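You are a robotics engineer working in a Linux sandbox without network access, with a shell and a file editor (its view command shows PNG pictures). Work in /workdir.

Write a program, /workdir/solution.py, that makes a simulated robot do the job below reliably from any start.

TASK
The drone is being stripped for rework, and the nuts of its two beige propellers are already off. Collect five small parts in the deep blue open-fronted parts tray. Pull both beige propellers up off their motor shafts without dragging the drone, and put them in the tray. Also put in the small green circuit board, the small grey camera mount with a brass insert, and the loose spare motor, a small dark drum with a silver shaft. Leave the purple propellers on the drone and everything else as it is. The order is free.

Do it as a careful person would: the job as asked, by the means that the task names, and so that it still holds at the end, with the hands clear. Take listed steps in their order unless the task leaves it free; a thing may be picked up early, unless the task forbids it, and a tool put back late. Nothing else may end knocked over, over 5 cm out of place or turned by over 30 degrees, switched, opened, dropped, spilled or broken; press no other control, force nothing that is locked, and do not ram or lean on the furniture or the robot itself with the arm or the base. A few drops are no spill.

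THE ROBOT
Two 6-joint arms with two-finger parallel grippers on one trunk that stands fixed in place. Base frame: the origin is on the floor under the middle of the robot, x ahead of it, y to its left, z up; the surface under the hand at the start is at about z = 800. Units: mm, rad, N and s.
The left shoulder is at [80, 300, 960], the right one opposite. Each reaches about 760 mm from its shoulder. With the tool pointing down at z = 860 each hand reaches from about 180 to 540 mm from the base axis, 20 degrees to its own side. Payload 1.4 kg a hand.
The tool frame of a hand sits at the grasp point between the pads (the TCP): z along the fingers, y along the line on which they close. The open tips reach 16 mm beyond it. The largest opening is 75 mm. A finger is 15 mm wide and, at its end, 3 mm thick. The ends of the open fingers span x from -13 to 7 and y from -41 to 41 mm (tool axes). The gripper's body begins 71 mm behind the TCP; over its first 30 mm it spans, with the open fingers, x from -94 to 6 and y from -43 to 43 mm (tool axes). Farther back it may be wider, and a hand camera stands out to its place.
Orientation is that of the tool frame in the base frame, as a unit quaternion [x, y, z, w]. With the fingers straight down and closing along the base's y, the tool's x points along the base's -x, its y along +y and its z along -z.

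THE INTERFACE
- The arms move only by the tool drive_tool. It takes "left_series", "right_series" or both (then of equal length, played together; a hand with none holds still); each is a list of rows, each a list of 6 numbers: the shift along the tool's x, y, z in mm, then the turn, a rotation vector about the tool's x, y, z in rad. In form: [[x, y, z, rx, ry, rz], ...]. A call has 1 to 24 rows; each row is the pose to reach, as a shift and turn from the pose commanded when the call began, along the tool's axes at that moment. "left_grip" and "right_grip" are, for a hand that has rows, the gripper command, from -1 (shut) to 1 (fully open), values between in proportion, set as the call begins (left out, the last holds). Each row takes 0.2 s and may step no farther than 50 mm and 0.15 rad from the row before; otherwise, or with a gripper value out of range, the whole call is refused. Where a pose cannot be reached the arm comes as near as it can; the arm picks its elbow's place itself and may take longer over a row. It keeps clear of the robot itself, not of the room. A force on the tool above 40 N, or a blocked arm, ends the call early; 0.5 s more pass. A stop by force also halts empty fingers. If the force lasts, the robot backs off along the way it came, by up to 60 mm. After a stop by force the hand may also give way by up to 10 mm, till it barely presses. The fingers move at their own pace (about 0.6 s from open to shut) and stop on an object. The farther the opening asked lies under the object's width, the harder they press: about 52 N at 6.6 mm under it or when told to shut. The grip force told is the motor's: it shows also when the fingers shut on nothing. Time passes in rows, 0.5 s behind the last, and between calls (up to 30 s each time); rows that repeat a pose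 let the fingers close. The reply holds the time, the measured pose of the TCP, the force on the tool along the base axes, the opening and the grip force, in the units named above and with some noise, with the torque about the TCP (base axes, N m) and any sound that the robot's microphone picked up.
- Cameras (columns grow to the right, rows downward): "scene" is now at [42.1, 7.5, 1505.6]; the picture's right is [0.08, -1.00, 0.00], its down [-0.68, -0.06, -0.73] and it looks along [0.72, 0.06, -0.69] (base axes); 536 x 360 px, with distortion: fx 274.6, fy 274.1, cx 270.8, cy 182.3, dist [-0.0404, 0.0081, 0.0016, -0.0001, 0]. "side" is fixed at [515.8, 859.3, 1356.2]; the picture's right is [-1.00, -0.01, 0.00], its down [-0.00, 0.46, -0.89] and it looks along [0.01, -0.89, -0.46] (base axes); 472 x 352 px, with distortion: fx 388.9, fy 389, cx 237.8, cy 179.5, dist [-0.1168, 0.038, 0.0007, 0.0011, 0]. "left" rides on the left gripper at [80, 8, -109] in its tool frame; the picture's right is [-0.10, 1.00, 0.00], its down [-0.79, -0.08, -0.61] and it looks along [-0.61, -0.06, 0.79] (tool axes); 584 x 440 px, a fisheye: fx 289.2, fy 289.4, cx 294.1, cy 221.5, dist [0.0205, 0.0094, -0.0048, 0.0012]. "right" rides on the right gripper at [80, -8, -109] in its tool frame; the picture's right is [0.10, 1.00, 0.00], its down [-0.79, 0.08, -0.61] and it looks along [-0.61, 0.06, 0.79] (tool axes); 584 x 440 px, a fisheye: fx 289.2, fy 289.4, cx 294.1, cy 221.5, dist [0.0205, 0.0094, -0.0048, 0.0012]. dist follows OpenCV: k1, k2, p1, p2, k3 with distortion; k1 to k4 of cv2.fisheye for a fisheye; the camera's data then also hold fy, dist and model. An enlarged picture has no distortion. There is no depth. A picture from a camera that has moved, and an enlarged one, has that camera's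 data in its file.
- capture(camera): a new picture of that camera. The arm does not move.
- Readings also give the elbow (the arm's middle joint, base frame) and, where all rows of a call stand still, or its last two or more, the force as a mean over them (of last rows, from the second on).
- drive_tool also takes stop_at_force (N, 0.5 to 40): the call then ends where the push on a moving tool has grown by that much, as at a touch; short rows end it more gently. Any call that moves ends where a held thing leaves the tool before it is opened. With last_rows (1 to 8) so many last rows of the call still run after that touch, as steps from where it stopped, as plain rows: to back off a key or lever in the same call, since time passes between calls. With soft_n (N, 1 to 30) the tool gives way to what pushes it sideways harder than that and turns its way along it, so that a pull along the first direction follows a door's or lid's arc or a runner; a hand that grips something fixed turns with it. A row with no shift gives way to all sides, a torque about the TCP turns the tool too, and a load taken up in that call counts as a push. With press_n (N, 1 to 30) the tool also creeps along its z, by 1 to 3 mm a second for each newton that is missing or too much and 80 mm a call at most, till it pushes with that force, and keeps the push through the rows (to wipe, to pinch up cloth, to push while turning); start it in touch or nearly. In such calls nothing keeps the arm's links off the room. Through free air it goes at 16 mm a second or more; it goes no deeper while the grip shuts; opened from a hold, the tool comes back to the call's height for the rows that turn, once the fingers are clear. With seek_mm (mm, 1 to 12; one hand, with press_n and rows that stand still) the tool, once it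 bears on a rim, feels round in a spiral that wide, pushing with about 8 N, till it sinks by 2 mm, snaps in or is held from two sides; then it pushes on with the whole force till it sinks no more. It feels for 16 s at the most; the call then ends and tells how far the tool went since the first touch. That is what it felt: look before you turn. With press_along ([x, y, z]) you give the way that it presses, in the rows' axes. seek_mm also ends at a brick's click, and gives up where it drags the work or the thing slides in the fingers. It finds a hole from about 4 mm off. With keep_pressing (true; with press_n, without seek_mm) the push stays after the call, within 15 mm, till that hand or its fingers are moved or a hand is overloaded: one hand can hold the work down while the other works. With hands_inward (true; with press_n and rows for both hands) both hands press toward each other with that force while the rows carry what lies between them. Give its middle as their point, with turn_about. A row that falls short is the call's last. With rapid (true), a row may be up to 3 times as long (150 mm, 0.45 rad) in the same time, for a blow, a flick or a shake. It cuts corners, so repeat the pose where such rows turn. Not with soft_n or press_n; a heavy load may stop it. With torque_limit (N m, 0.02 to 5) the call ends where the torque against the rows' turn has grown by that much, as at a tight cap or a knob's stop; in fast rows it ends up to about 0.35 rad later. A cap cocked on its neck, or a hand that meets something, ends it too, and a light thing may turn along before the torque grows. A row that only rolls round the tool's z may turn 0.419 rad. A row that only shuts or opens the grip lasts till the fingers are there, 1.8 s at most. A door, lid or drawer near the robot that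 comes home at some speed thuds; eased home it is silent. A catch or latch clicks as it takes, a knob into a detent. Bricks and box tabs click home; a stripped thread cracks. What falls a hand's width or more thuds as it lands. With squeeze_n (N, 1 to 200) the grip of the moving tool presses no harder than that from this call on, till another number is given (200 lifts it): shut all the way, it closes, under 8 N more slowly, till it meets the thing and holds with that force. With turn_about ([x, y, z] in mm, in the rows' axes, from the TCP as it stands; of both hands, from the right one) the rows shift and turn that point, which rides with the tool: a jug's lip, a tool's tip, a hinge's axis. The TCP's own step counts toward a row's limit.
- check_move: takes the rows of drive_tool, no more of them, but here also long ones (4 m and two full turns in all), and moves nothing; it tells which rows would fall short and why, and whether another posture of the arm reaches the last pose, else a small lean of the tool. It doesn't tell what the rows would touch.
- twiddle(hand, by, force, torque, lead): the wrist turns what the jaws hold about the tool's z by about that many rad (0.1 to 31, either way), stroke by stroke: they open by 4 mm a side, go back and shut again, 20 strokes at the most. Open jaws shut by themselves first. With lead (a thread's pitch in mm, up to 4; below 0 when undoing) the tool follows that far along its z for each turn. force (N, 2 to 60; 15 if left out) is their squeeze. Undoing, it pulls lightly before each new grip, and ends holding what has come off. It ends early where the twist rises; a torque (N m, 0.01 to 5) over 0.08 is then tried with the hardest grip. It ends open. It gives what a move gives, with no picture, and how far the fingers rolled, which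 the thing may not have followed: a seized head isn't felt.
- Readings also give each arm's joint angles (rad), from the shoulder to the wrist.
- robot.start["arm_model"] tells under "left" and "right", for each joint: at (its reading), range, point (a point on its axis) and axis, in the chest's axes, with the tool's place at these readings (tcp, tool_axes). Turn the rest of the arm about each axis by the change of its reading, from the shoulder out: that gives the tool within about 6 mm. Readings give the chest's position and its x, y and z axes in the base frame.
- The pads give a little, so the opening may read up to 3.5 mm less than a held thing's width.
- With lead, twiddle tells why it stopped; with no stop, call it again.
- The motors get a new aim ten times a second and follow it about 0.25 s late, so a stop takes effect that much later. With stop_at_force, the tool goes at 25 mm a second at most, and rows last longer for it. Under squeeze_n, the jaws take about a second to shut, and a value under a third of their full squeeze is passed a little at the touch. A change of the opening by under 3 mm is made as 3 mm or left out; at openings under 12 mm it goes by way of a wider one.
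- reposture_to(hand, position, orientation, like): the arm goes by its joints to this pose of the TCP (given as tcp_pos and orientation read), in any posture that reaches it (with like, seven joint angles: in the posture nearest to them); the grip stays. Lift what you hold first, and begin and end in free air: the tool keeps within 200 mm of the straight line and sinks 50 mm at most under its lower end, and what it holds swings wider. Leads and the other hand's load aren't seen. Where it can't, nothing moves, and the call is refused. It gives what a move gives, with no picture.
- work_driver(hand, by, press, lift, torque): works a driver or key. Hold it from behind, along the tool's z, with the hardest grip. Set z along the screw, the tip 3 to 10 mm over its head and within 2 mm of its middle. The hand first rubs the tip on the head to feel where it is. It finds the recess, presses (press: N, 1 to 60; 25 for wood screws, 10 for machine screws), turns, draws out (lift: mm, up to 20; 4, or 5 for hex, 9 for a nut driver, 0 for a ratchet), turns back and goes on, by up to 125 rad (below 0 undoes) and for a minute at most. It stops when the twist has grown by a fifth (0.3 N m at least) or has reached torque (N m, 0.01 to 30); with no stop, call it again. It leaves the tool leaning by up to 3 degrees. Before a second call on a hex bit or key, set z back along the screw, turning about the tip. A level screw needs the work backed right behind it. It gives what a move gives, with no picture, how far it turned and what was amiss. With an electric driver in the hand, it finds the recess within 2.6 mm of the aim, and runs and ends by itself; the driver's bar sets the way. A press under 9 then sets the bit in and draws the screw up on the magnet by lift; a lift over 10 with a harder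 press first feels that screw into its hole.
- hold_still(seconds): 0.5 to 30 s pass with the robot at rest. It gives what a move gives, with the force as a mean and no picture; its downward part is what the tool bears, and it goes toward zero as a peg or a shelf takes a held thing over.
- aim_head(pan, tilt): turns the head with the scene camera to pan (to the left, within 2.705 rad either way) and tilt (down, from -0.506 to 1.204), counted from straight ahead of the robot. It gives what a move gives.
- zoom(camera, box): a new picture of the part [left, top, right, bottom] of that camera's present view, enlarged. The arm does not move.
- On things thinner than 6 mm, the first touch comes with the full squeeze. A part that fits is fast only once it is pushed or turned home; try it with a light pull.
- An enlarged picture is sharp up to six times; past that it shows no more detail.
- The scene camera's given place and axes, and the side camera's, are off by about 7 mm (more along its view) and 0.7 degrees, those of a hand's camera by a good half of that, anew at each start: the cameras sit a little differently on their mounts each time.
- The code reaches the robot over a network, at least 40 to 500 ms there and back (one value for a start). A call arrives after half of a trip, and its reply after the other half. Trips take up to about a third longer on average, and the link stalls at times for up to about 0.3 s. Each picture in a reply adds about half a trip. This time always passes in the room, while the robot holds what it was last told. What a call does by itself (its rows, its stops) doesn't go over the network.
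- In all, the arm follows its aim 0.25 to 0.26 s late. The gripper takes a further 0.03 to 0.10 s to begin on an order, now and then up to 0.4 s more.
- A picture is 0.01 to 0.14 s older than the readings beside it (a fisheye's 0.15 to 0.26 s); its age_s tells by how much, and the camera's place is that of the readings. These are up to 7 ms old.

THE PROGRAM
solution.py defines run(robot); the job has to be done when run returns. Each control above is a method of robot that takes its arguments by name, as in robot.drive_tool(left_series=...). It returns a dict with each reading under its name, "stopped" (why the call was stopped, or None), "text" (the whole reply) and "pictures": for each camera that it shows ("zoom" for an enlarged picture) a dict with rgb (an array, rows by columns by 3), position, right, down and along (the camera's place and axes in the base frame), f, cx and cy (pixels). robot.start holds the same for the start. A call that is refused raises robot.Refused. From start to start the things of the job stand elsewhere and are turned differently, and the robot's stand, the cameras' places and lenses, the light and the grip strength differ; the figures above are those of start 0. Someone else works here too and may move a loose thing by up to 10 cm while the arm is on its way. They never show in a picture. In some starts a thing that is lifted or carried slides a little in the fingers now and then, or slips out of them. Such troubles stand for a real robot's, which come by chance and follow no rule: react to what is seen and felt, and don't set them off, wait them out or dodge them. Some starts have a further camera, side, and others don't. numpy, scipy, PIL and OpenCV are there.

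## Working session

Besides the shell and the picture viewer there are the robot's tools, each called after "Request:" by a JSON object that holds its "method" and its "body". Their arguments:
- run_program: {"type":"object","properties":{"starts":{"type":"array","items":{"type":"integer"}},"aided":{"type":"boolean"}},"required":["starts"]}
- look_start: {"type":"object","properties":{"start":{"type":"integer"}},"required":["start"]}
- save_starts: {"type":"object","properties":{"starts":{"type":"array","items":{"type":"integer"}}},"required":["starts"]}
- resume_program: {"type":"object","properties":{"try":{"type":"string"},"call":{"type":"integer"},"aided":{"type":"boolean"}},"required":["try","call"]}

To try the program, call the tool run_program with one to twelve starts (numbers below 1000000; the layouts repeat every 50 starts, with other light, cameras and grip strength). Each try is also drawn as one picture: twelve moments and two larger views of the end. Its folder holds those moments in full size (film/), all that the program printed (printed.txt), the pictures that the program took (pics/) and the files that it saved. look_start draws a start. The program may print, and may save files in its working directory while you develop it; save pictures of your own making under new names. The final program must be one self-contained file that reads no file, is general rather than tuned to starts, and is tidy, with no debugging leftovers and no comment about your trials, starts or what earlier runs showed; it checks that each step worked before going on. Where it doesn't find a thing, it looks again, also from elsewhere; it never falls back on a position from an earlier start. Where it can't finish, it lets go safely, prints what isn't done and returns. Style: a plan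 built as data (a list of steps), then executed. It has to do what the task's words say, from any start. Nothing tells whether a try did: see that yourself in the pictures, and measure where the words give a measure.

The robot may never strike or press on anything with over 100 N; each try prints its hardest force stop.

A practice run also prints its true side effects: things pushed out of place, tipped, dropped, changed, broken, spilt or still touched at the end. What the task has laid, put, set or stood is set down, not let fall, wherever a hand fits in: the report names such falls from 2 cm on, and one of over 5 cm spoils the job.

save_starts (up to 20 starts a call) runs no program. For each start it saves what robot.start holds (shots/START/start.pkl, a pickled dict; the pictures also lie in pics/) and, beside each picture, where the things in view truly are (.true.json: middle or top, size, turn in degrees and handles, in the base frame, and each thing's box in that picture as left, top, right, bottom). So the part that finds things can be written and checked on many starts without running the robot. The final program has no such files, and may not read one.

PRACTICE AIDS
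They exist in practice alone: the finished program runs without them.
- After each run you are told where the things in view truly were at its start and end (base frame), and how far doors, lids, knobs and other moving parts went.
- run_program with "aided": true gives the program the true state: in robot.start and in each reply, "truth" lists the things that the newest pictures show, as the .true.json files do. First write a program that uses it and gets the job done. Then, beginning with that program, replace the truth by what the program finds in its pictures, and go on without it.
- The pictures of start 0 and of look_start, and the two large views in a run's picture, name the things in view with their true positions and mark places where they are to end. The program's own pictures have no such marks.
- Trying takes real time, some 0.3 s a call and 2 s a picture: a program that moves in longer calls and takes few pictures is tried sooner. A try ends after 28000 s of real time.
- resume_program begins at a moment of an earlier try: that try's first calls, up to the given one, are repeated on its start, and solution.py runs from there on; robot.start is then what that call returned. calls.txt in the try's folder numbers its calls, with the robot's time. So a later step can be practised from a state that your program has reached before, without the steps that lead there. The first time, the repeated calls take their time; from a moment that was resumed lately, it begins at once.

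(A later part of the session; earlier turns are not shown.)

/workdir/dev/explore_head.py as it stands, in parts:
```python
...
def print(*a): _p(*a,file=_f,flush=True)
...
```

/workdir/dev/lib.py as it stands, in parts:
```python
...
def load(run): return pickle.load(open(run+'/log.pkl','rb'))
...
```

Request:
{"method": "run_program", "body": {"starts": [150,151,154,155,156,158,162,166,168,169,172,176]}}

```text
start 150: the program ran to its end; ended at 444 s after 240 calls; force stops 0; side effects: none; picture: runs/035_start150/film.png
truly, at the start (base frame, mm): propeller middle [716.0, 68.0, 842.0], turned -90.0 degrees; parts bin middle [478.0, 302.0, 862.0], turned 167.0 degrees; propeller middle [696.0, -124.0, 842.0], turned -90.0 degrees; spare motor middle [594.0, 6.0, 802.0], turned -168.0 degrees; circuit board middle [473.0, -12.0, 801.0], turned -137.0 degrees; printed camera mount middle [415.0, -11.0, 807.0], turned 52.0 degrees; brass insert middle [415.0, -11.0, 817.0], slid to 0.0 (shut 0.0, open 5.0); front left motor middle [698.0, -111.0, 831.0], turned to 0.0 degrees (shut 0.0, open 360.0); circuit board middle [650.0, 390.0, 806.0], turned -82.0 degrees; spare motor's bell middle [594.0, 6.0, 811.0], turned to -0.0 degrees (shut 0.0, open 360.0); battery pack middle [660.0, 550.0, 824.0], turned -90.0 degrees; solder reel middle [745.0, 270.0, 843.0], turned to -0.0 degrees (shut 0.0, open 360.0); solder dispenser middle [736.0, 270.0, 829.0], turned -90.0 degrees
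truly, at the end (base frame, mm): propeller middle [489.0, 295.0, 816.0], turned 176.0 degrees; parts bin middle [478.0, 302.0, 862.0], turned 167.0 degrees; propeller middle [481.0, 322.0, 813.0], turned 155.0 degrees; spare motor middle [500.0, 379.0, 806.0], turned -92.0 degrees; circuit board middle [468.0, 239.0, 805.0], turned 77.0 degrees; printed camera mount middle [490.0, 331.0, 811.0], turned -13.0 degrees
truly, parts that move: brass insert slides from 0 (shut) to 5 (open) mm: 0 at the start, 0 to 0 on the way, 0 at the end; front left motor turns from 0 (shut) to 360 (open) degrees: 0 at the start, -20.1 to 0 on the way, -19.2 at the end; spare motor's bell turns from 0 (shut) to 360 (open) degrees: -0 at the start, -0.4 to -0 on the way, -0.4 at the end; solder reel turns from 0 (shut) to 360 (open) degrees: -0 at the start, -0 to -0 on the way, -0 at the end; front right motor turns from 0 (shut) to 360 (open) degrees: 0 at the start, -5.8 to 0.6 on the way, -5.8 at the end; front battery strap turns from -12 (shut) to 35 (open) degrees: -0 at the start, -0.1 to -0 on the way, -0.1 at the end; rear battery strap turns from -12 (shut) to 35 (open) degrees: 0 at the start, 0 to 0 on the way, 0 at the end; rear right motor turns from 0 (shut) to 360 (open) degrees: 0 at the start, 0 to 0 on the way, -0 at the end
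All five parts are in the tray.

start 151: the program ran to its end; ended at 411 s after 245 calls; force stops 0; side effects: none; picture: runs/035_start151/film.png
truly, at the start (base frame, mm): propeller middle [716.0, 18.0, 842.0], turned -90.0 degrees; parts bin middle [452.0, 189.0, 862.0], turned 151.0 degrees; propeller middle [696.0, -174.0, 842.0], turned -90.0 degrees; spare motor middle [542.0, 21.0, 802.0], turned -31.0 degrees; circuit board middle [340.0, -13.0, 801.0], turned 66.0 degrees; printed camera mount middle [462.0, -20.0, 807.0], turned -103.0 degrees; brass insert middle [462.0, -20.0, 817.0], slid to -0.0 (shut 0.0, open 5.0); front left motor middle [698.0, -161.0, 831.0], turned to 0.0 degrees (shut 0.0, open 360.0); circuit board middle [650.0, 340.0, 806.0], turned -82.0 degrees; spare motor's bell middle [542.0, 21.0, 811.0], turned to -0.0 degrees (shut 0.0, open 360.0); battery pack middle [660.0, 500.0, 824.0], turned -90.0 degrees; racing drone middle [768.0, -72.0, 853.0], turned 117.0 degrees; front right motor middle [703.0, 20.0, 831.0], turned to 0.0 degrees (shut 0.0, open 360.0); solder reel middle [745.0, 220.0, 843.0], turned to -0.0 degrees (shut 0.0, open 360.0)
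truly, at the end (base frame, mm): propeller middle [455.0, 238.0, 815.0], turned -44.0 degrees; parts bin middle [459.0, 264.0, 862.0], turned 150.0 degrees; propeller middle [448.0, 241.0, 809.0], turned 63.0 degrees; spare motor middle [505.0, 336.0, 806.0], turned 30.0 degrees; circuit board middle [429.0, 208.0, 805.0], turned -121.0 degrees; printed camera mount middle [476.0, 285.0, 811.0], turned -121.0 degrees
truly, parts that move: brass insert slides from 0 (shut) to 5 (open) mm: -0 at the start, -0 to -0 on the way, 0 at the end; front left motor turns from 0 (shut) to 360 (open) degrees: 0 at the start, -5.9 to 0 on the way, -4.7 at the end; spare motor's bell turns from 0 (shut) to 360 (open) degrees: -0 at the start, -0 to 0.9 on the way, 0.9 at the end; front right motor turns from 0 (shut) to 360 (open) degrees: 0 at the start, -6.9 to 0.3 on the way, -6.1 at the end; solder reel turns from 0 (shut) to 360 (open) degrees: -0 at the start, -0 to -0 on the way, -0 at the end; front battery strap turns from -12 (shut) to 35 (open) degrees: -0 at the start, -0.1 to -0 on the way, -0.1 at the end; rear battery strap turns from -12 (shut) to 35 (open) degrees: 0 at the start, 0 to 0 on the way, -0 at the end; rear right motor turns from 0 (shut) to 360 (open) degrees: 0 at the start, 0 to 0 on the way, 0 at the end
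put the spare motor in the tray: the tray does not seem to be where it was
All five parts are in the tray.

start 154: the program ran to its end; ended at 478 s after 254 calls; force stops 0; side effects: none; picture: runs/035_start154/film.png
truly, at the start (base frame, mm): propeller middle [666.0, -82.0, 842.0], turned -90.0 degrees; parts bin middle [389.0, 206.0, 862.0], turned 118.0 degrees; propeller middle [646.0, -274.0, 842.0], turned -90.0 degrees; spare motor middle [528.0, -114.0, 802.0], turned 30.0 degrees; circuit board middle [477.0, 13.0, 801.0], turned -3.0 degrees; printed camera mount middle [449.0, -218.0, 807.0], turned -46.0 degrees; brass insert middle [449.0, -218.0, 817.0], slid to 0.0 (shut 0.0, open 5.0); circuit board middle [600.0, 240.0, 806.0], turned -82.0 degrees; spare motor's bell middle [528.0, -114.0, 811.0], turned to -0.0 degrees (shut 0.0, open 360.0); battery pack middle [610.0, 400.0, 824.0], turned -90.0 degrees; front left motor middle [648.0, -261.0, 831.0], turned to 0.0 degrees (shut 0.0, open 360.0); plug of the red pack middle [610.0, 527.0, 809.0], turned 0.0 degrees; battery pack middle [690.0, 430.0, 824.0], turned -90.0 degrees; front right motor middle [653.0, -80.0, 831.0], turned to 0.0 degrees (shut 0.0, open 360.0); solder reel middle [695.0, 120.0, 843.0], turned to -0.0 degrees (shut 0.0, open 360.0); racing drone middle [718.0, -172.0, 853.0], turned 117.0 degrees
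truly, at the end (base frame, mm): propeller middle [373.0, 185.0, 809.0], turned -62.0 degrees; parts bin middle [389.0, 206.0, 862.0], turned 117.0 degrees; propeller middle [358.0, 189.0, 808.0], turned 27.0 degrees; circuit board middle [334.0, 173.0, 805.0], turned 27.0 degrees; printed camera mount middle [431.0, 204.0, 814.0], turned -132.0 degrees
truly, parts that move: brass insert slides from 0 (shut) to 5 (open) mm: 0 at the start, 0 to 0 on the way, 0 at the end; spare motor's bell turns from 0 (shut) to 360 (open) degrees: -0 at the start, -3.2 to -0 on the way, -3.2 at the end; front left motor turns from 0 (shut) to 360 (open) degrees: 0 at the start, -9.1 to 0 on the way, -6.3 at the end; front right motor turns from 0 (shut) to 360 (open) degrees: 0 at the start, -3.5 to 0.3 on the way, -3.5 at the end; solder reel turns from 0 (shut) to 360 (open) degrees: -0 at the start, -0 to -0 on the way, -0 at the end; front battery strap turns from -12 (shut) to 35 (open) degrees: -0 at the start, -0.1 to -0 on the way, -0.1 at the end; rear left motor turns from 0 (shut) to 360 (open) degrees: 0 at the start, 0 to 0 on the way, 0 at the end; rear battery strap turns from -12 (shut) to 35 (open) degrees: 0 at the start, 0 to 0 on the way, 0 at the end
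put the second propeller in the tray: stopped in row 5 (left hand): the held thing left the tool; the commanded pose is now the measured one
The propeller was lost over the tray and is not on the bench, so it is taken to have fallen in.
All five parts are in the tray.

start 155: the program ran to its end; ended at 497 s after 265 calls; force stops 0; side effects: none; picture: runs/035_start155/film.png
truly, at the start (base frame, mm): propeller middle [716.0, -32.0, 842.0], turned -90.0 degrees; parts bin middle [454.0, 244.0, 862.0], turned 128.0 degrees; propeller middle [696.0, -224.0, 842.0], turned -90.0 degrees; spare motor middle [474.0, 34.0, 802.0], turned -33.0 degrees; circuit board middle [388.0, 72.0, 801.0], turned -81.0 degrees; printed camera mount middle [532.0, -166.0, 807.0], turned -28.0 degrees; circuit board middle [650.0, 290.0, 806.0], turned -82.0 degrees; brass insert middle [532.0, -166.0, 817.0], slid to -0.0 (shut 0.0, open 5.0); battery pack middle [660.0, 450.0, 824.0], turned -90.0 degrees; spare motor's bell middle [474.0, 34.0, 811.0], turned to -0.0 degrees (shut 0.0, open 360.0); solder reel middle [745.0, 170.0, 843.0], turned to -0.0 degrees (shut 0.0, open 360.0); solder dispenser middle [736.0, 170.0, 829.0], turned -90.0 degrees; black wire of the red pack middle [663.0, 525.0, 817.0]; red wire of the red pack middle [672.0, 525.0, 817.0]; battery pack middle [740.0, 480.0, 824.0], turned -90.0 degrees; battery checker middle [800.0, 290.0, 817.0], turned -86.0 degrees
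truly, at the end (base frame, mm): propeller middle [421.0, 209.0, 822.0], turned -83.0 degrees; parts bin middle [454.0, 244.0, 862.0], turned 128.0 degrees; propeller middle [431.0, 225.0, 816.0], turned 44.0 degrees; spare motor middle [506.0, 284.0, 806.0], turned 127.0 degrees; circuit board middle [413.0, 210.0, 808.0], turned 38.0 degrees; printed camera mount middle [444.0, 230.0, 811.0], turned 38.0 degrees
truly, parts that move: brass insert slides from 0 (shut) to 5 (open) mm: -0 at the start, -0 to -0 on the way, 0 at the end; spare motor's bell turns from 0 (shut) to 360 (open) degrees: -0 at the start, -0 to 0.1 on the way, 0.1 at the end; solder reel turns from 0 (shut) to 360 (open) degrees: -0 at the start, -0 to -0 on the way, -0 at the end; front left motor turns from 0 (shut) to 360 (open) degrees: 0 at the start, -0.7 to 16.2 on the way, 16.2 at the end; front right motor turns from 0 (shut) to 360 (open) degrees: 0 at the start, -4.8 to 0.2 on the way, -4.4 at the end; front battery strap turns from -12 (shut) to 35 (open) degrees: -0 at the start, -0.1 to -0 on the way, -0.1 at the end; rear left motor turns from 0 (shut) to 360 (open) degrees: 0 at the start, 0 to 0 on the way, 0 at the end; rear battery strap turns from -12 (shut) to 35 (open) degrees: 0 at the start, 0 to 0 on the way, -0 at the end
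All five parts are in the tray.

start 156: the program ran to its end; ended at 402 s after 233 calls; force stops 0; side effects: none; picture: runs/035_start156/film.png
truly, at the start (base frame, mm): propeller middle [716.0, 18.0, 842.0], turned -90.0 degrees; parts bin middle [436.0, 207.0, 862.0], turned -107.0 degrees; propeller middle [696.0, -174.0, 842.0], turned -90.0 degrees; spare motor middle [457.0, 62.0, 802.0], turned 119.0 degrees; circuit board middle [455.0, 6.0, 801.0], turned -89.0 degrees; printed camera mount middle [474.0, -62.0, 807.0], turned 166.0 degrees; spare motor's bell middle [457.0, 62.0, 811.0], turned to -0.0 degrees (shut 0.0, open 360.0); brass insert middle [474.0, -62.0, 817.0], slid to -0.0 (shut 0.0, open 5.0); circuit board middle [650.0, 340.0, 806.0], turned -82.0 degrees; battery pack middle [660.0, 500.0, 824.0], turned -90.0 degrees; front left motor middle [698.0, -161.0, 831.0], turned to 0.0 degrees (shut 0.0, open 360.0); solder reel middle [745.0, 220.0, 843.0], turned to -0.0 degrees (shut 0.0, open 360.0); solder dispenser middle [736.0, 220.0, 829.0], turned -90.0 degrees; black wire of the red pack middle [663.0, 575.0, 817.0]; red wire of the red pack middle [672.0, 575.0, 817.0]; battery checker middle [800.0, 340.0, 817.0], turned -86.0 degrees
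truly, at the end (base frame, mm): propeller middle [441.0, 206.0, 819.0], turned -120.0 degrees; parts bin middle [433.0, 210.0, 862.0], turned -106.0 degrees; propeller middle [443.0, 207.0, 812.0], turned -8.0 degrees; spare motor middle [367.0, 234.0, 806.0], turned -167.0 degrees; circuit board middle [447.0, 204.0, 805.0], turned -106.0 degrees; printed camera mount middle [408.0, 215.0, 811.0], turned 164.0 degrees
truly, parts that move: spare motor's bell turns from 0 (shut) to 360 (open) degrees: -0 at the start, -0.8 to -0 on the way, -0.8 at the end; brass insert slides from 0 (shut) to 5 (open) mm: -0 at the start, -0 to -0 on the way, 0 at the end; front left motor turns from 0 (shut) to 360 (open) degrees: 0 at the start, -2.4 to 2.4 on the way, 2.2 at the end; solder reel turns from 0 (shut) to 360 (open) degrees: -0 at the start, -0 to -0 on the way, -0 at the end; front right motor turns from 0 (shut) to 360 (open) degrees: 0 at the start, -9 to 0 on the way, -8.6 at the end; front battery strap turns from -12 (shut) to 35 (open) degrees: -0 at the start, -0.1 to -0 on the way, -0.1 at the end; rear battery strap turns from -12 (shut) to 35 (open) degrees: 0 at the start, 0 to 0 on the way, 0 at the end; rear right motor turns from 0 (shut) to 360 (open) degrees: 0 at the start, 0 to 0 on the way, -0 at the end
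All five parts are in the tray.

start 158: the program ran to its end; ended at 446 s after 234 calls; force stops 0; side effects: none; picture: runs/035_start158/film.png
truly, at the start (base frame, mm): propeller middle [716.0, -32.0, 842.0], turned -90.0 degrees; parts bin middle [401.0, 251.0, 862.0], turned 162.0 degrees; propeller middle [696.0, -224.0, 842.0], turned -90.0 degrees; spare motor middle [590.0, 51.0, 802.0], turned 11.0 degrees; circuit board middle [469.0, -123.0, 801.0], turned -143.0 degrees; printed camera mount middle [442.0, 12.0, 807.0], turned -28.0 degrees; circuit board middle [650.0, 290.0, 806.0], turned -82.0 degrees; brass insert middle [442.0, 12.0, 817.0], slid to 0.0 (shut 0.0, open 5.0); battery pack middle [660.0, 450.0, 824.0], turned -90.0 degrees; front left motor middle [698.0, -211.0, 831.0], turned to 0.0 degrees (shut 0.0, open 360.0); spare motor's bell middle [590.0, 51.0, 811.0], turned to -0.0 degrees (shut 0.0, open 360.0); black wire of the red pack middle [663.0, 525.0, 817.0]; solder reel middle [745.0, 170.0, 843.0], turned to -0.0 degrees (shut 0.0, open 360.0); solder dispenser middle [736.0, 170.0, 829.0], turned -90.0 degrees; plug of the red pack middle [660.0, 577.0, 809.0], turned 0.0 degrees; battery pack middle [740.0, 480.0, 824.0], turned -90.0 degrees
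truly, at the end (base frame, mm): propeller middle [414.0, 251.0, 819.0], turned 167.0 degrees; parts bin middle [400.0, 252.0, 862.0], turned 162.0 degrees; propeller middle [406.0, 273.0, 815.0], turned 149.0 degrees; spare motor middle [432.0, 330.0, 806.0], turned 82.0 degrees; circuit board middle [409.0, 252.0, 808.0], turned 162.0 degrees; printed camera mount middle [416.0, 282.0, 811.0], turned -18.0 degrees
truly, parts that move: brass insert slides from 0 (shut) to 5 (open) mm: 0 at the start, 0 to 0 on the way, 0 at the end; front left motor turns from 0 (shut) to 360 (open) degrees: 0 at the start, -18.3 to 0 on the way, -18 at the end; spare motor's bell turns from 0 (shut) to 360 (open) degrees: -0 at the start, -0 to -0 on the way, -0 at the end; solder reel turns from 0 (shut) to 360 (open) degrees: -0 at the start, -0 to -0 on the way, -0 at the end; front right motor turns from 0 (shut) to 360 (open) degrees: 0 at the start, -4 to 0.2 on the way, -2.7 at the end; front battery strap turns from -12 (shut) to 35 (open) degrees: -0 at the start, -0.1 to -0 on the way, -0 at the end; rear left motor turns from 0 (shut) to 360 (open) degrees: 0 at the start, 0 to 0 on the way, 0 at the end; rear right motor turns from 0 (shut) to 360 (open) degrees: 0 at the start, 0 to 0 on the way, 0 at the end
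All five parts are in the tray.

start 162: the program ran to its end; ended at 453 s after 254 calls; force stops 0; side effects: none; picture: runs/035_start162/film.png
truly, at the start (base frame, mm): propeller middle [616.0, -32.0, 842.0], turned -90.0 degrees; parts bin middle [368.0, 205.0, 862.0], turned 3.0 degrees; propeller middle [596.0, -224.0, 842.0], turned -90.0 degrees; spare motor middle [350.0, -56.0, 802.0], turned 112.0 degrees; circuit board middle [427.0, 9.0, 801.0], turned -179.0 degrees; printed camera mount middle [380.0, -126.0, 807.0], turned -62.0 degrees; brass insert middle [380.0, -126.0, 817.0], slid to -0.0 (shut 0.0, open 5.0); front left motor middle [598.0, -211.0, 831.0], turned to 0.0 degrees (shut 0.0, open 360.0); circuit board middle [550.0, 290.0, 806.0], turned -82.0 degrees; spare motor's bell middle [350.0, -56.0, 811.0], turned to -0.0 degrees (shut 0.0, open 360.0); battery pack middle [560.0, 450.0, 824.0], turned -90.0 degrees; racing drone middle [668.0, -122.0, 853.0], turned 117.0 degrees; front battery strap middle [691.0, -123.0, 865.0], turned to -0.0 degrees (shut -12.0, open 35.0); front right motor middle [603.0, -30.0, 831.0], turned to 0.0 degrees (shut 0.0, open 360.0); propeller nut middle [734.0, -214.0, 849.0], turned -90.0 degrees; propeller middle [727.0, -205.0, 842.0], turned -90.0 degrees
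truly, at the end (base frame, mm): propeller middle [384.0, 199.0, 830.0], turned -18.0 degrees; parts bin middle [368.0, 205.0, 862.0], turned 3.0 degrees; propeller middle [372.0, 234.0, 808.0], turned 104.0 degrees; spare motor middle [376.0, 148.0, 806.0], turned -155.0 degrees; circuit board middle [366.0, 271.0, 805.0], turned 93.0 degrees; printed camera mount middle [378.0, 191.0, 811.0], turned 93.0 degrees
truly, parts that move: brass insert slides from 0 (shut) to 5 (open) mm: -0 at the start, -0 to -0 on the way, 0 at the end; front left motor turns from 0 (shut) to 360 (open) degrees: 0 at the start, -7 to 0 on the way, -6.9 at the end; spare motor's bell turns from 0 (shut) to 360 (open) degrees: -0 at the start, -0 to 0.1 on the way, 0.1 at the end; front battery strap turns from -12 (shut) to 35 (open) degrees: -0 at the start, -0.1 to -0 on the way, -0 at the end; front right motor turns from 0 (shut) to 360 (open) degrees: 0 at the start, -1.6 to 0.7 on the way, -1.6 at the end; rear left motor turns from 0 (shut) to 360 (open) degrees: 0 at the start, 0 to 0 on the way, -0 at the end; rear battery strap turns from -12 (shut) to 35 (open) degrees: 0 at the start, 0 to 0 on the way, -0 at the end; solder reel turns from 0 (shut) to 360 (open) degrees: -0 at the start, -0 to -0 on the way, -0 at the end
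put the first propeller in the tray: the fingers missed the propeller
All five parts are in the tray.

start 166: the program ran to its end; ended at 476 s after 271 calls; force stops 0; side effects: none; picture: runs/035_start166/film.png
truly, at the start (base frame, mm): propeller middle [666.0, -82.0, 842.0], turned -90.0 degrees; parts bin middle [400.0, 147.0, 862.0], turned -147.0 degrees; propeller middle [646.0, -274.0, 842.0], turned -90.0 degrees; spare motor middle [454.0, -119.0, 802.0], turned 139.0 degrees; circuit board middle [352.0, -150.0, 801.0], turned 58.0 degrees; printed camera mount middle [467.0, -191.0, 807.0], turned 11.0 degrees; spare motor's bell middle [454.0, -119.0, 811.0], turned to -0.0 degrees (shut 0.0, open 360.0); front left motor middle [648.0, -261.0, 831.0], turned to 0.0 degrees (shut 0.0, open 360.0); circuit board middle [600.0, 240.0, 806.0], turned -82.0 degrees; battery pack middle [610.0, 400.0, 824.0], turned -90.0 degrees; front right motor middle [653.0, -80.0, 831.0], turned to 0.0 degrees (shut 0.0, open 360.0); racing drone middle [718.0, -172.0, 853.0], turned 117.0 degrees; front battery strap middle [741.0, -173.0, 865.0], turned to -0.0 degrees (shut -12.0, open 35.0); plug of the red pack middle [610.0, 527.0, 809.0], turned 0.0 degrees; silicone work mat middle [748.0, -175.0, 808.0], turned -90.0 degrees; propeller middle [777.0, -255.0, 842.0], turned -90.0 degrees
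truly, at the end (base frame, mm): propeller middle [382.0, 160.0, 816.0], turned -168.0 degrees; parts bin middle [399.0, 146.0, 862.0], turned -147.0 degrees; propeller middle [416.0, 120.0, 812.0], turned -56.0 degrees; spare motor middle [376.0, 203.0, 806.0], turned 123.0 degrees; circuit board middle [416.0, 131.0, 808.0], turned 32.0 degrees; printed camera mount middle [396.0, 161.0, 811.0], turned 122.0 degrees
truly, parts that move: spare motor's bell turns from 0 (shut) to 360 (open) degrees: -0 at the start, -1.5 to -0 on the way, -1.4 at the end; front left motor turns from 0 (shut) to 360 (open) degrees: 0 at the start, -1.7 to 12.5 on the way, 12.2 at the end; front right motor turns from 0 (shut) to 360 (open) degrees: 0 at the start, -5.1 to 0 on the way, -4.3 at the end; front battery strap turns from -12 (shut) to 35 (open) degrees: -0 at the start, -0.1 to -0 on the way, -0.1 at the end; rear left motor turns from 0 (shut) to 360 (open) degrees: 0 at the start, 0 to 0 on the way, 0 at the end; rear battery strap turns from -12 (shut) to 35 (open) degrees: 0 at the start, 0 to 0 on the way, 0 at the end; solder reel turns from 0 (shut) to 360 (open) degrees: -0 at the start, -0 to -0 on the way, -0 at the end; rear right motor turns from 0 (shut) to 360 (open) degrees: 0 at the start, 0 to 0 on the way, 0 at the end
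All five parts are in the tray.

start 168: the program ran to its end; ended at 554 s after 268 calls; force stops 0; side effects: none; picture: runs/035_start168/film.png
truly, at the start (base frame, mm): propeller middle [666.0, -82.0, 842.0], turned -90.0 degrees; parts bin middle [388.0, 263.0, 862.0], turned -107.0 degrees; propeller middle [646.0, -274.0, 842.0], turned -90.0 degrees; spare motor middle [434.0, -89.0, 802.0], turned -34.0 degrees; circuit board middle [299.0, -48.0, 801.0], turned 1.0 degrees; printed camera mount middle [486.0, -170.0, 807.0], turned 9.0 degrees; spare motor's bell middle [434.0, -89.0, 811.0], turned to -0.0 degrees (shut 0.0, open 360.0); battery pack middle [610.0, 400.0, 824.0], turned -90.0 degrees; black wire of the red pack middle [613.0, 475.0, 817.0]; front left motor middle [648.0, -261.0, 831.0], turned to 0.0 degrees (shut 0.0, open 360.0); plug of the red pack middle [610.0, 527.0, 809.0], turned 0.0 degrees; circuit board middle [600.0, 240.0, 806.0], turned -82.0 degrees; battery pack middle [615.0, 610.0, 824.0], turned -90.0 degrees; battery pack middle [690.0, 430.0, 824.0], turned -90.0 degrees; front right motor middle [653.0, -80.0, 831.0], turned to 0.0 degrees (shut 0.0, open 360.0); racing drone middle [718.0, -172.0, 853.0], turned 117.0 degrees
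truly, at the end (base frame, mm): propeller middle [398.0, 255.0, 813.0], turned -120.0 degrees; parts bin middle [387.0, 261.0, 862.0], turned -107.0 degrees; propeller middle [386.0, 244.0, 813.0], turned -32.0 degrees; spare motor middle [323.0, 278.0, 806.0], turned -6.0 degrees; circuit board middle [400.0, 260.0, 805.0], turned -17.0 degrees; printed camera mount middle [363.0, 263.0, 811.0], turned 71.0 degrees
truly, parts that move: spare motor's bell turns from 0 (shut) to 360 (open) degrees: -0 at the start, -0 to -0 on the way, 0 at the end; front left motor turns from 0 (shut) to 360 (open) degrees: 0 at the start, -8.1 to 0 on the way, -6.1 at the end; front right motor turns from 0 (shut) to 360 (open) degrees: 0 at the start, -2.5 to 0 on the way, -2.5 at the end; front battery strap turns from -12 (shut) to 35 (open) degrees: -0 at the start, -0.1 to -0 on the way, -0.1 at the end; rear left motor turns from 0 (shut) to 360 (open) degrees: 0 at the start, 0 to 0 on the way, 0 at the end; rear battery strap turns from -12 (shut) to 35 (open) degrees: 0 at the start, 0 to 0 on the way, 0 at the end; solder reel turns from 0 (shut) to 360 (open) degrees: -0 at the start, -0 to -0 on the way, -0 at the end; rear right motor turns from 0 (shut) to 360 (open) degrees: 0 at the start, 0 to 0 on the way, 0 at the end
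All five parts are in the tray.

start 169: the program ran to its end; ended at 580 s after 313 calls; force stops 0; side effects: none; picture: runs/035_start169/film.png
truly, at the start (base frame, mm): propeller middle [666.0, -82.0, 842.0], turned -90.0 degrees; parts bin middle [431.0, 307.0, 862.0], turned 24.0 degrees; propeller middle [646.0, -274.0, 842.0], turned -90.0 degrees; spare motor middle [547.0, -127.0, 802.0], turned 141.0 degrees; circuit board middle [309.0, 61.0, 801.0], turned 31.0 degrees; printed camera mount middle [472.0, -220.0, 807.0], turned 26.0 degrees; brass insert middle [472.0, -220.0, 817.0], slid to -0.0 (shut 0.0, open 5.0); circuit board middle [600.0, 240.0, 806.0], turned -82.0 degrees; battery pack middle [610.0, 400.0, 824.0], turned -90.0 degrees; spare motor's bell middle [547.0, -127.0, 811.0], turned to -0.0 degrees (shut 0.0, open 360.0); front left motor middle [648.0, -261.0, 831.0], turned to 0.0 degrees (shut 0.0, open 360.0); plug of the red pack middle [610.0, 527.0, 809.0], turned 0.0 degrees; battery pack middle [690.0, 430.0, 824.0], turned -90.0 degrees; front right motor middle [653.0, -80.0, 831.0], turned to 0.0 degrees (shut 0.0, open 360.0); solder reel middle [695.0, 120.0, 843.0], turned to -0.0 degrees (shut 0.0, open 360.0); racing drone middle [718.0, -172.0, 853.0], turned 117.0 degrees
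truly, at the end (base frame, mm): propeller middle [460.0, 282.0, 829.0], turned 4.0 degrees; parts bin middle [431.0, 307.0, 862.0], turned 24.0 degrees; propeller middle [461.0, 278.0, 822.0], turned 101.0 degrees; spare motor middle [464.0, 243.0, 806.0], turned 26.0 degrees; circuit board middle [407.0, 368.0, 805.0], turned 24.0 degrees; printed camera mount middle [448.0, 283.0, 811.0], turned 114.0 degrees
truly, parts that move: brass insert slides from 0 (shut) to 5 (open) mm: -0 at the start, -0 to -0 on the way, 0 at the end; spare motor's bell turns from 0 (shut) to 360 (open) degrees: -0 at the start, -0.1 to -0 on the way, -0.1 at the end; front left motor turns from 0 (shut) to 360 (open) degrees: 0 at the start, -3.1 to 3.1 on the way, 3.1 at the end; front right motor turns from 0 (shut) to 360 (open) degrees: 0 at the start, -2.3 to 0.5 on the way, -2 at the end; solder reel turns from 0 (shut) to 360 (open) degrees: -0 at the start, -0 to -0 on the way, -0 at the end; front battery strap turns from -12 (shut) to 35 (open) degrees: -0 at the start, -0.1 to -0 on the way, -0.1 at the end; rear left motor turns from 0 (shut) to 360 (open) degrees: 0 at the start, 0 to 0 on the way, 0 at the end; rear battery strap turns from -12 (shut) to 35 (open) degrees: 0 at the start, 0 to 0 on the way, 0 at the end
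put the spare motor in the tray: the fingers missed the motor
All five parts are in the tray.

start 172: the program ran to its end; ended at 414 s after 230 calls; force stops 0; side effects: none; picture: runs/035_start172/film.png
truly, at the start (base frame, mm): propeller middle [766.0, 68.0, 842.0], turned -90.0 degrees; parts bin middle [485.0, 312.0, 862.0], turned 163.0 degrees; propeller middle [746.0, -124.0, 842.0], turned -90.0 degrees; spare motor middle [501.0, 32.0, 802.0], turned 146.0 degrees; circuit board middle [451.0, 63.0, 801.0], turned -170.0 degrees; printed camera mount middle [490.0, -45.0, 807.0], turned 130.0 degrees; brass insert middle [490.0, -45.0, 817.0], slid to 0.0 (shut 0.0, open 5.0); spare motor's bell middle [501.0, 32.0, 811.0], turned to -0.0 degrees (shut 0.0, open 360.0); front left motor middle [748.0, -111.0, 831.0], turned to 0.0 degrees (shut 0.0, open 360.0); circuit board middle [700.0, 390.0, 806.0], turned -82.0 degrees
truly, at the end (base frame, mm): propeller middle [497.0, 315.0, 819.0], turned 163.0 degrees; parts bin middle [485.0, 312.0, 862.0], turned 163.0 degrees; propeller middle [501.0, 315.0, 813.0], turned -94.0 degrees; spare motor middle [517.0, 395.0, 806.0], turned -96.0 degrees; circuit board middle [470.0, 250.0, 805.0], turned -18.0 degrees; printed camera mount middle [501.0, 349.0, 811.0], turned 73.0 degrees
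truly, parts that move: brass insert slides from 0 (shut) to 5 (open) mm: 0 at the start, 0 to 0 on the way, 0 at the end; spare motor's bell turns from 0 (shut) to 360 (open) degrees: -0 at the start, -0 to -0 on the way, -0 at the end; front left motor turns from 0 (shut) to 360 (open) degrees: 0 at the start, -4.2 to 9.3 on the way, 8.2 at the end; front right motor turns from 0 (shut) to 360 (open) degrees: 0 at the start, -8.6 to 0 on the way, -8.6 at the end; front battery strap turns from -12 (shut) to 35 (open) degrees: -0 at the start, -0.1 to -0 on the way, -0 at the end; rear battery strap turns from -12 (shut) to 35 (open) degrees: 0 at the start, 0 to 0 on the way, -0 at the end; solder reel turns from 0 (shut) to 360 (open) degrees: -0 at the start, -0 to -0 on the way, -0 at the end; rear right motor turns from 0 (shut) to 360 (open) degrees: 0 at the start, 0 to 0 on the way, -0 at the end
All five parts are in the tray.

start 176: the program ran to its end; ended at 412 s after 234 calls; force stops 0; side effects: none; picture: runs/035_start176/film.png
truly, at the start (base frame, mm): propeller middle [716.0, 18.0, 842.0], turned -90.0 degrees; parts bin middle [431.0, 217.0, 862.0], turned -158.0 degrees; propeller middle [696.0, -174.0, 842.0], turned -90.0 degrees; spare motor middle [465.0, 1.0, 802.0], turned -4.0 degrees; circuit board middle [394.0, 2.0, 801.0], turned 165.0 degrees; printed camera mount middle [549.0, 8.0, 807.0], turned 112.0 degrees; spare motor's bell middle [465.0, 1.0, 811.0], turned to -0.0 degrees (shut 0.0, open 360.0); circuit board middle [650.0, 340.0, 806.0], turned -82.0 degrees; front left motor middle [698.0, -161.0, 831.0], turned to 0.0 degrees (shut 0.0, open 360.0); solder reel middle [745.0, 220.0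, 843.0], turned to -0.0 degrees (shut 0.0, open 360.0); solder dispenser middle [736.0, 220.0, 829.0], turned -90.0 degrees; front right motor middle [703.0, 20.0, 831.0], turned to 0.0 degrees (shut 0.0, open 360.0); battery pack middle [660.0, 500.0, 824.0], turned -90.0 degrees; battery checker middle [800.0, 340.0, 817.0], turned -86.0 degrees; racing drone middle [768.0, -72.0, 853.0], turned 117.0 degrees
truly, at the end (base frame, mm): propeller middle [433.0, 219.0, 816.0], turned -163.0 degrees; parts bin middle [432.0, 218.0, 862.0], turned -158.0 degrees; propeller middle [417.0, 233.0, 810.0], turned 174.0 degrees; spare motor middle [405.0, 288.0, 806.0], turned 62.0 degrees; circuit board middle [431.0, 213.0, 805.0], turned 112.0 degrees; printed camera mount middle [418.0, 253.0, 811.0], turned 24.0 degrees
truly, parts that move: spare motor's bell turns from 0 (shut) to 360 (open) degrees: -0 at the start, -0.4 to -0 on the way, -0.4 at the end; front left motor turns from 0 (shut) to 360 (open) degrees: 0 at the start, -10.7 to 0 on the way, -10 at the end; solder reel turns from 0 (shut) to 360 (open) degrees: -0 at the start, -0 to -0 on the way, -0 at the end; front right motor turns from 0 (shut) to 360 (open) degrees: 0 at the start, -4.5 to 0.9 on the way, -4.2 at the end; front battery strap turns from -12 (shut) to 35 (open) degrees: -0 at the start, -0.1 to -0 on the way, -0 at the end; rear battery strap turns from -12 (shut) to 35 (open) degrees: 0 at the start, 0 to 0 on the way, -0 at the end; brass insert slides from 0 (shut) to 5 (open) mm: 0 at the start, 0 to 0 on the way, 0 at the end; rear right motor turns from 0 (shut) to 360 (open) degrees: 0 at the start, 0 to 0 on the way, 0 at the end
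All five parts are in the tray.
```

```bash
cd /workdir && for s in 162 169; do echo == $s; grep -B16 -A6 "TROUBLE the fingers missed" runs/035_start$s/out.txt | sed 's/array//g;s/  */ /g;s/(.propeller.*838.*//' | cut -c1-170; done; echo == 154; grep -E "STEP|TROUBLE|placed|shows|\] tray|\] in " runs/035_start154/out.txt | cut -c1-150
```

```text
== 162
[117] laid [-0.4 0.1 0. -0.2 0.3 -0.1] 0.6 
[119] glide right 6 True [1.1 1.3 0.9] [-2.8 -1.2 1.8 6.9 -0.5 -4.8] [ 1.5 -1.7 0.9 -6.1 -1.9 2.1]
[119] back 
[120] glide right 4 False [0.2 1. 1.2] [-3.4 3.8 -2.4 6.4 -3.4 -4.2] [ 1.5 -1.7 0.9 -6.1 -1.9 2.1]
[130] survey [366.5 209.5 800. ] 273.0 0.97 
[130] grip propeller left lean 35 13.0 75.0 40
[133] fix left [ 0.2 2.9 -0.9 0.5 0.1 -0.1] 137
[133] seen propeller (([-0.4, -1.6, 0. ]), 0, 0.91)
[134] glide left 5 False [1.2 1. 1.6] [-3.7 3.7 0.5 -2.1 -1.1 0.5] [ 1. -2.1 -3.9 3.6 -1.9 -1.8]
[135] fix left [ 0.7 -0.3 -0.3 0.1 0. -0.1] 54
[135] seen propeller (([ 0.6, -0.1, 0. ]), 0, 0.94)
[136] glide left 5 False [-0.2 1. 0.6] [-0.6 3.4 -2.2 -2.4 1.6 2.9] [-0.1 -1. -3.8 3. -2.2 -1.6]
[137] glide left 6 True [0.7 0.1 6.1] [ -0.6 12.5 8.1 -19.9 2.5 2.5] [-0.3 0. -4.4 2.3 -1.7 -0.7]
[137] lean [0.1 0.5 1. ]
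[138] down [-0.6 1. 0.5] 
[139] shut 0.0 [-0.7 0.2 0.5] 
[140] TROUBLE the fingers missed the propeller
[151] survey [366.7 209.6 800. ] 273.0 0.97 
[151] STEP put the first propeller in the tray 264.0
[151] grip propeller left lean 35 13.0 75.0 40
[154] fix left [-0.8 1. -0.3 0.1 0.3 -0.2] 199
[154] seen propeller (([ 0.3, -1.1, 0. ]), 0, 0.96)
[155] glide left 5 False [-0. -0.7 1.1] [-0.3 1.3 1.3 0.2 -3.6 0.2] [-0.3 0. -4.4 2.3 -1.7 -0.7]
== 169
[31] laid [ 0.3 0.7 0.3 0. 0.2 -0.1] 26.8 
[33] glide right 6 True [2.1 1. 0.2] [ 1.7 -4.7 8.6 1.3 2.1 4.2] [-1.6 0.5 -4.7 -0.5 -0.4 -2. ]
[33] back 
[34] glide right 4 False [ 0.9 -0.6 -1.6] [ 2.7 -3. -1.2 3.6 1.7 2.9] [-1.6 0.5 -4.7 -0.5 -0.4 -2. ]
[44] survey [430.4 304.6 800. ] 294.0 0.98 ('mount', ([ 467. , -223.3, 800. ]), 26, 1.88) ('motor', ([419.5, -8.5, 800. ]), 0, 1.65) ('board', ([304.7, 58.8, 800. ]), 121
[44] grip motor left lean 0 28.0 58.0 32
[47] fix left [-3.4 2.9 -2.6 1.7 0.4 1. ] 259
[47] seen motor (([2. , 0.5, 0. ]), 0, 1.36)
[48] glide left 4 False [-1.1 -0.3 -0.3] [ 1.5 2.4 -5.4 3.1 -1.5 3.5] [0. 0. 0. 0. 0. 0.]
[49] fix left [-1. -1.2 0.1 -0. -0. -0.3] 241
[49] seen motor (([1. , 0.5, 0. ]), 0, 1.15)
[50] glide left 5 False [-0.4 -0.9 0.1] [ 0.9 -3.9 8. -6.5 -2.9 0.1] [ 0.4 0.7 -1.6 0.9 -0.4 1.1]
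[51] glide left 6 True [-0.6 -1.3 6.4] [ 2.5 4.1 18.8 -24.4 -1. 2.4] [ 0.7 -0.4 0.8 -1. -1.3 1.1]
[51] lean [-1.3 0.5 0.6]
[52] down [-2.6 0.5 -0.4] 
[53] shut 0.8 [-1.7 1.3 -0.4] 
[54] TROUBLE the fingers missed the motor
[66] survey [430.4 304.6 800. ] 294.0 0.98 ('mount', ([ 467. , -223.3, 800. ]), 26, 1.88) ('motor', ([478.5, 6.5, 800. ]), 0, 1.8) ('board', ([304.7, 58.7, 800. ]), 31, 0
[66] STEP put the spare motor in the tray 111.2
[66] grip motor left lean 0 28.0 58.0 28
[69] fix left [ 0.3 0.9 0.1 -0.1 0.2 0.3] 241
[69] seen motor (([2., 0., 0.]), 0, 0.95)
[70] glide left 5 False [-0.8 -0.1 -0.2] [ 1.3 5.7 -11.8 6. 0.7 -0.3] [ 0.7 -0.4 0.8 -1. -1.3 1.1]
== 154
[0] STEP find the tray and the drone 0.0
[18] STEP put the spare motor in the tray 11.1
[27] tray [72.   0.  22.4] tilt 6.0 rows 19 6 t 53.0
[30] in [-0.8  0.9 27.1  0.   0.4  0.1] 26.6 t 60.5 
[32] placed [ 0.6  0.6 -1.7 -0.  -0.2  0.1] 26.6 
[35] shows 0.91 0.73 0.02
[35] STEP put the camera mount in the tray 68.2
[43] tray [72.   0.  56.8] tilt 18.0 rows 22 5 t 85.1
[46] in [-0.5 -0.7 30.6 -0.1 -0.4 -0.1] 31.1 t 93.1 
[48] placed [-0.1  0.1 -1.  -0.3 -0.2  0. ] 31.1 
[51] shows 1.0 0.36 0.05
[51] STEP put the circuit board in the tray 101.0
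[59] tray [-64.    0.   25.3] tilt 14.0 rows 15 9 t 117.4
[62] in [ 1.7 -3.3 32.6 -0.2 -0.3 -0.4] 34.8 t 124.8 
[64] placed [ 1.  -1.4 -0.6 -0.2 -0.   0. ] 34.8 
[67] shows 1.0 0.96 0.23
[67] STEP pull the right beige propeller off 132.9
[110] STEP put the first propeller in the tray 207.3
[138] tray [-48.    0.   45.4] tilt 23.0 rows 17 7 t 264.9
[141] in [ 0.7 -0.6 31.4  0.1 -0.3  0.1] 11.1 t 272.6 
[143] placed [-0.1  0.4 -3.3  0.2 -0.2  0.1] 11.1 
[146] shows 1.0 0.92 0.28
[146] STEP pull the left beige propeller off 280.7
[187] STEP put the second propeller in the tray 344.6
[215] tray [-32.    0.   47.8] tilt 23.0 rows 12 8 t 405.2
[218] in [ 6.7 -3.2 34.7 -0.1 -0.7 -0.1] 11.1 t 412.3 
[220] TROUBLE stopped in row 5 (left hand): the held thing left the tool; the commanded pose is now the measured one
[232] STEP put the second propeller in the tray 422.8
```

View /workdir/runs/035_start154/film.png

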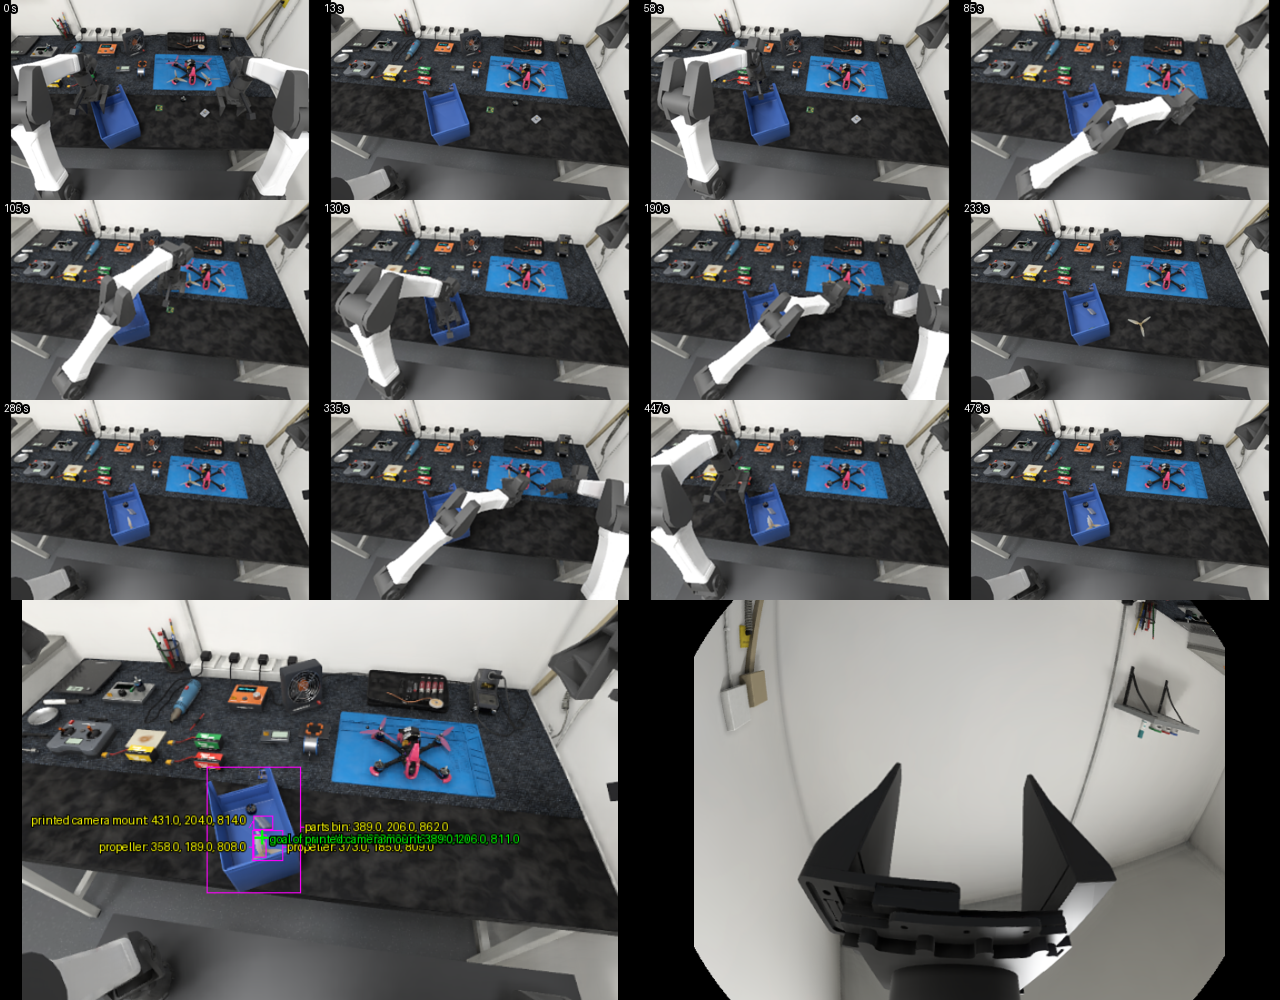

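```bash
cd /workdir && cat > /tmp/v.py <<'EOF'
exec(open('/workdir/dev/lib.py').read())
import glob,re
first=True
for r in sorted(glob.glob('runs/03[13]_*')):
    st,log=load(r)
    ev={}
    for l in open(r+'/out.txt'):
        m=re.match(r'\[(\d+)\] (\w+)',l)
        if m and m[2] not in('glide','fix'): ev.setdefault(int(m[1]),m[2])
    out=[]
    for name in('front left motor','front right motor'):
        last=0;s=[]
        for n,(nm,kw,o) in enumerate(log,1):
            for t in o.get('truth',[]):
                if t['name']==name:
                    if first: print(t);first=False
                    a=[v for k,v in t.items() if k in('at','value','joint','angle','position','now')]
                    a=a[0] if a else None
                    if isinstance(a,(int,float)) and abs(a-last)>2.5: s.append(f'{n}{ev.get(n,"")}:{a:.0f}');last=a
        out.append(' '.join(s))
    print(r[5:],' || '.join(out))
EOF
python3 /tmp/v.py 2>&1 | head -30; grep -h "survey" runs/035_start162/out.txt | sed 's/array//g;s/  */ /g' | cut -c1-200 | sed -n 3,5p
```

```text
{'name': 'front left motor', 'centre': [698.0, -161.0, 831.0], 'handles': [[698.0, -161.0, 830.0]], 'moves': 'turns', 'axis': [0.0, 0.0, 1.0], 'pivot': [698.0, -161.0, 824.0], 'now': 0.0, 'shut_open': [0.0, 360.0]}
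031_start106 104lift:-3 106lift:-6 107lift:-9 109TEXT:-12 110level:-3 || 90shut:-7 183lift:-10
031_start57 100lift:-4 101lift:-8 103lift:-12 106TEXT:-17 166pressed:-10 167:-13 176lift:-15 || 179lift:-3
031_start61 111lift:-4 114lift:-7 116lift:-11 || 117TEXT:-3 191level:-6
031_start63 101lift:-3 102lift:-7 104lift:-11 167pressed:-6 || 177lift:-3
031_start67 185pressed:-17 186:-22 || 197level:-3
031_start68 194pressed:3 208lift:6 210lift:10 211lift:13 || 
031_start69 216pressed:-9 229lift:-6 || 230lift:-3
031_start70 162pressed:-4 || 172lift:-3
031_start71 119lift:-3 182pressed:-7 183:-10 189shut:-13 || 191lift:-3
031_start72 99lift:-4 101lift:-7 102lift:-10 103lift:-13 105TEXT:-17 166pressed:-35 || 176lift:-3
031_start73 147TEXT:-5 211TEXT:3 235TEXT:0 || 223TEXT:-4
031_start74 169draw:-3 230pressed:-11 || 242lift:-3
033_start102 99level:-3 162pressed:-6 || 176draw:-3
033_start103 103lift:-4 105lift:-7 107TEXT:-16 168pressed:-20 || 177lift:-3
033_start115 115lift:-3 118lift:-8 120TEXT:-2 181pressed:-5 || 110lift:-3 193lift:-6
033_start116 218pressed:12 || 232level:-3
033_start120 101lift:-4 103lift:-9 105lift:-12 108TEXT:-21 168pressed:-25 178lift:-22 180TEXT:-19 || 176lift:-3
033_start127 163pressed:-3 173shut:-0 || 178lift:-3
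033_start128  || 
033_start59 114at:-7 119TEXT:-4 184pressed:-19 235TEXT:-22 244:-25 || 233lift:-3
033_start61 121lift:-3 124lift:-7 125lift:-9 212:-7 226lift:-4 || 225lift:-3
033_start71 121lift:-4 123TEXT:-6 183pressed:-18 || 193lift:-3
033_start73  || 227lift:-4
033_start74 126draw:3 189:9 195:12 197shut:16 202lift:18 || 
[130] survey [366.5 209.5 800. ] 273.0 0.97 ('propeller', ([367.3, -49.8, 800. ]), 81, 0.89) ('propeller', ([598.9, -26.9, 838.5]), 4, 0.69)
[151] survey [366.7 209.6 800. ] 273.0 0.97 ('propeller', ([ 384. , -142.1, 800. ]), 80, 0.97) ('propeller', ([598.9, -26.9, 838.5]), 4, 0.69)
[179] survey [366.5 209.4 800. ] 273.0 0.97 ('propeller', ([598.9, -26.9, 838.5]), 4, 0.69)
```

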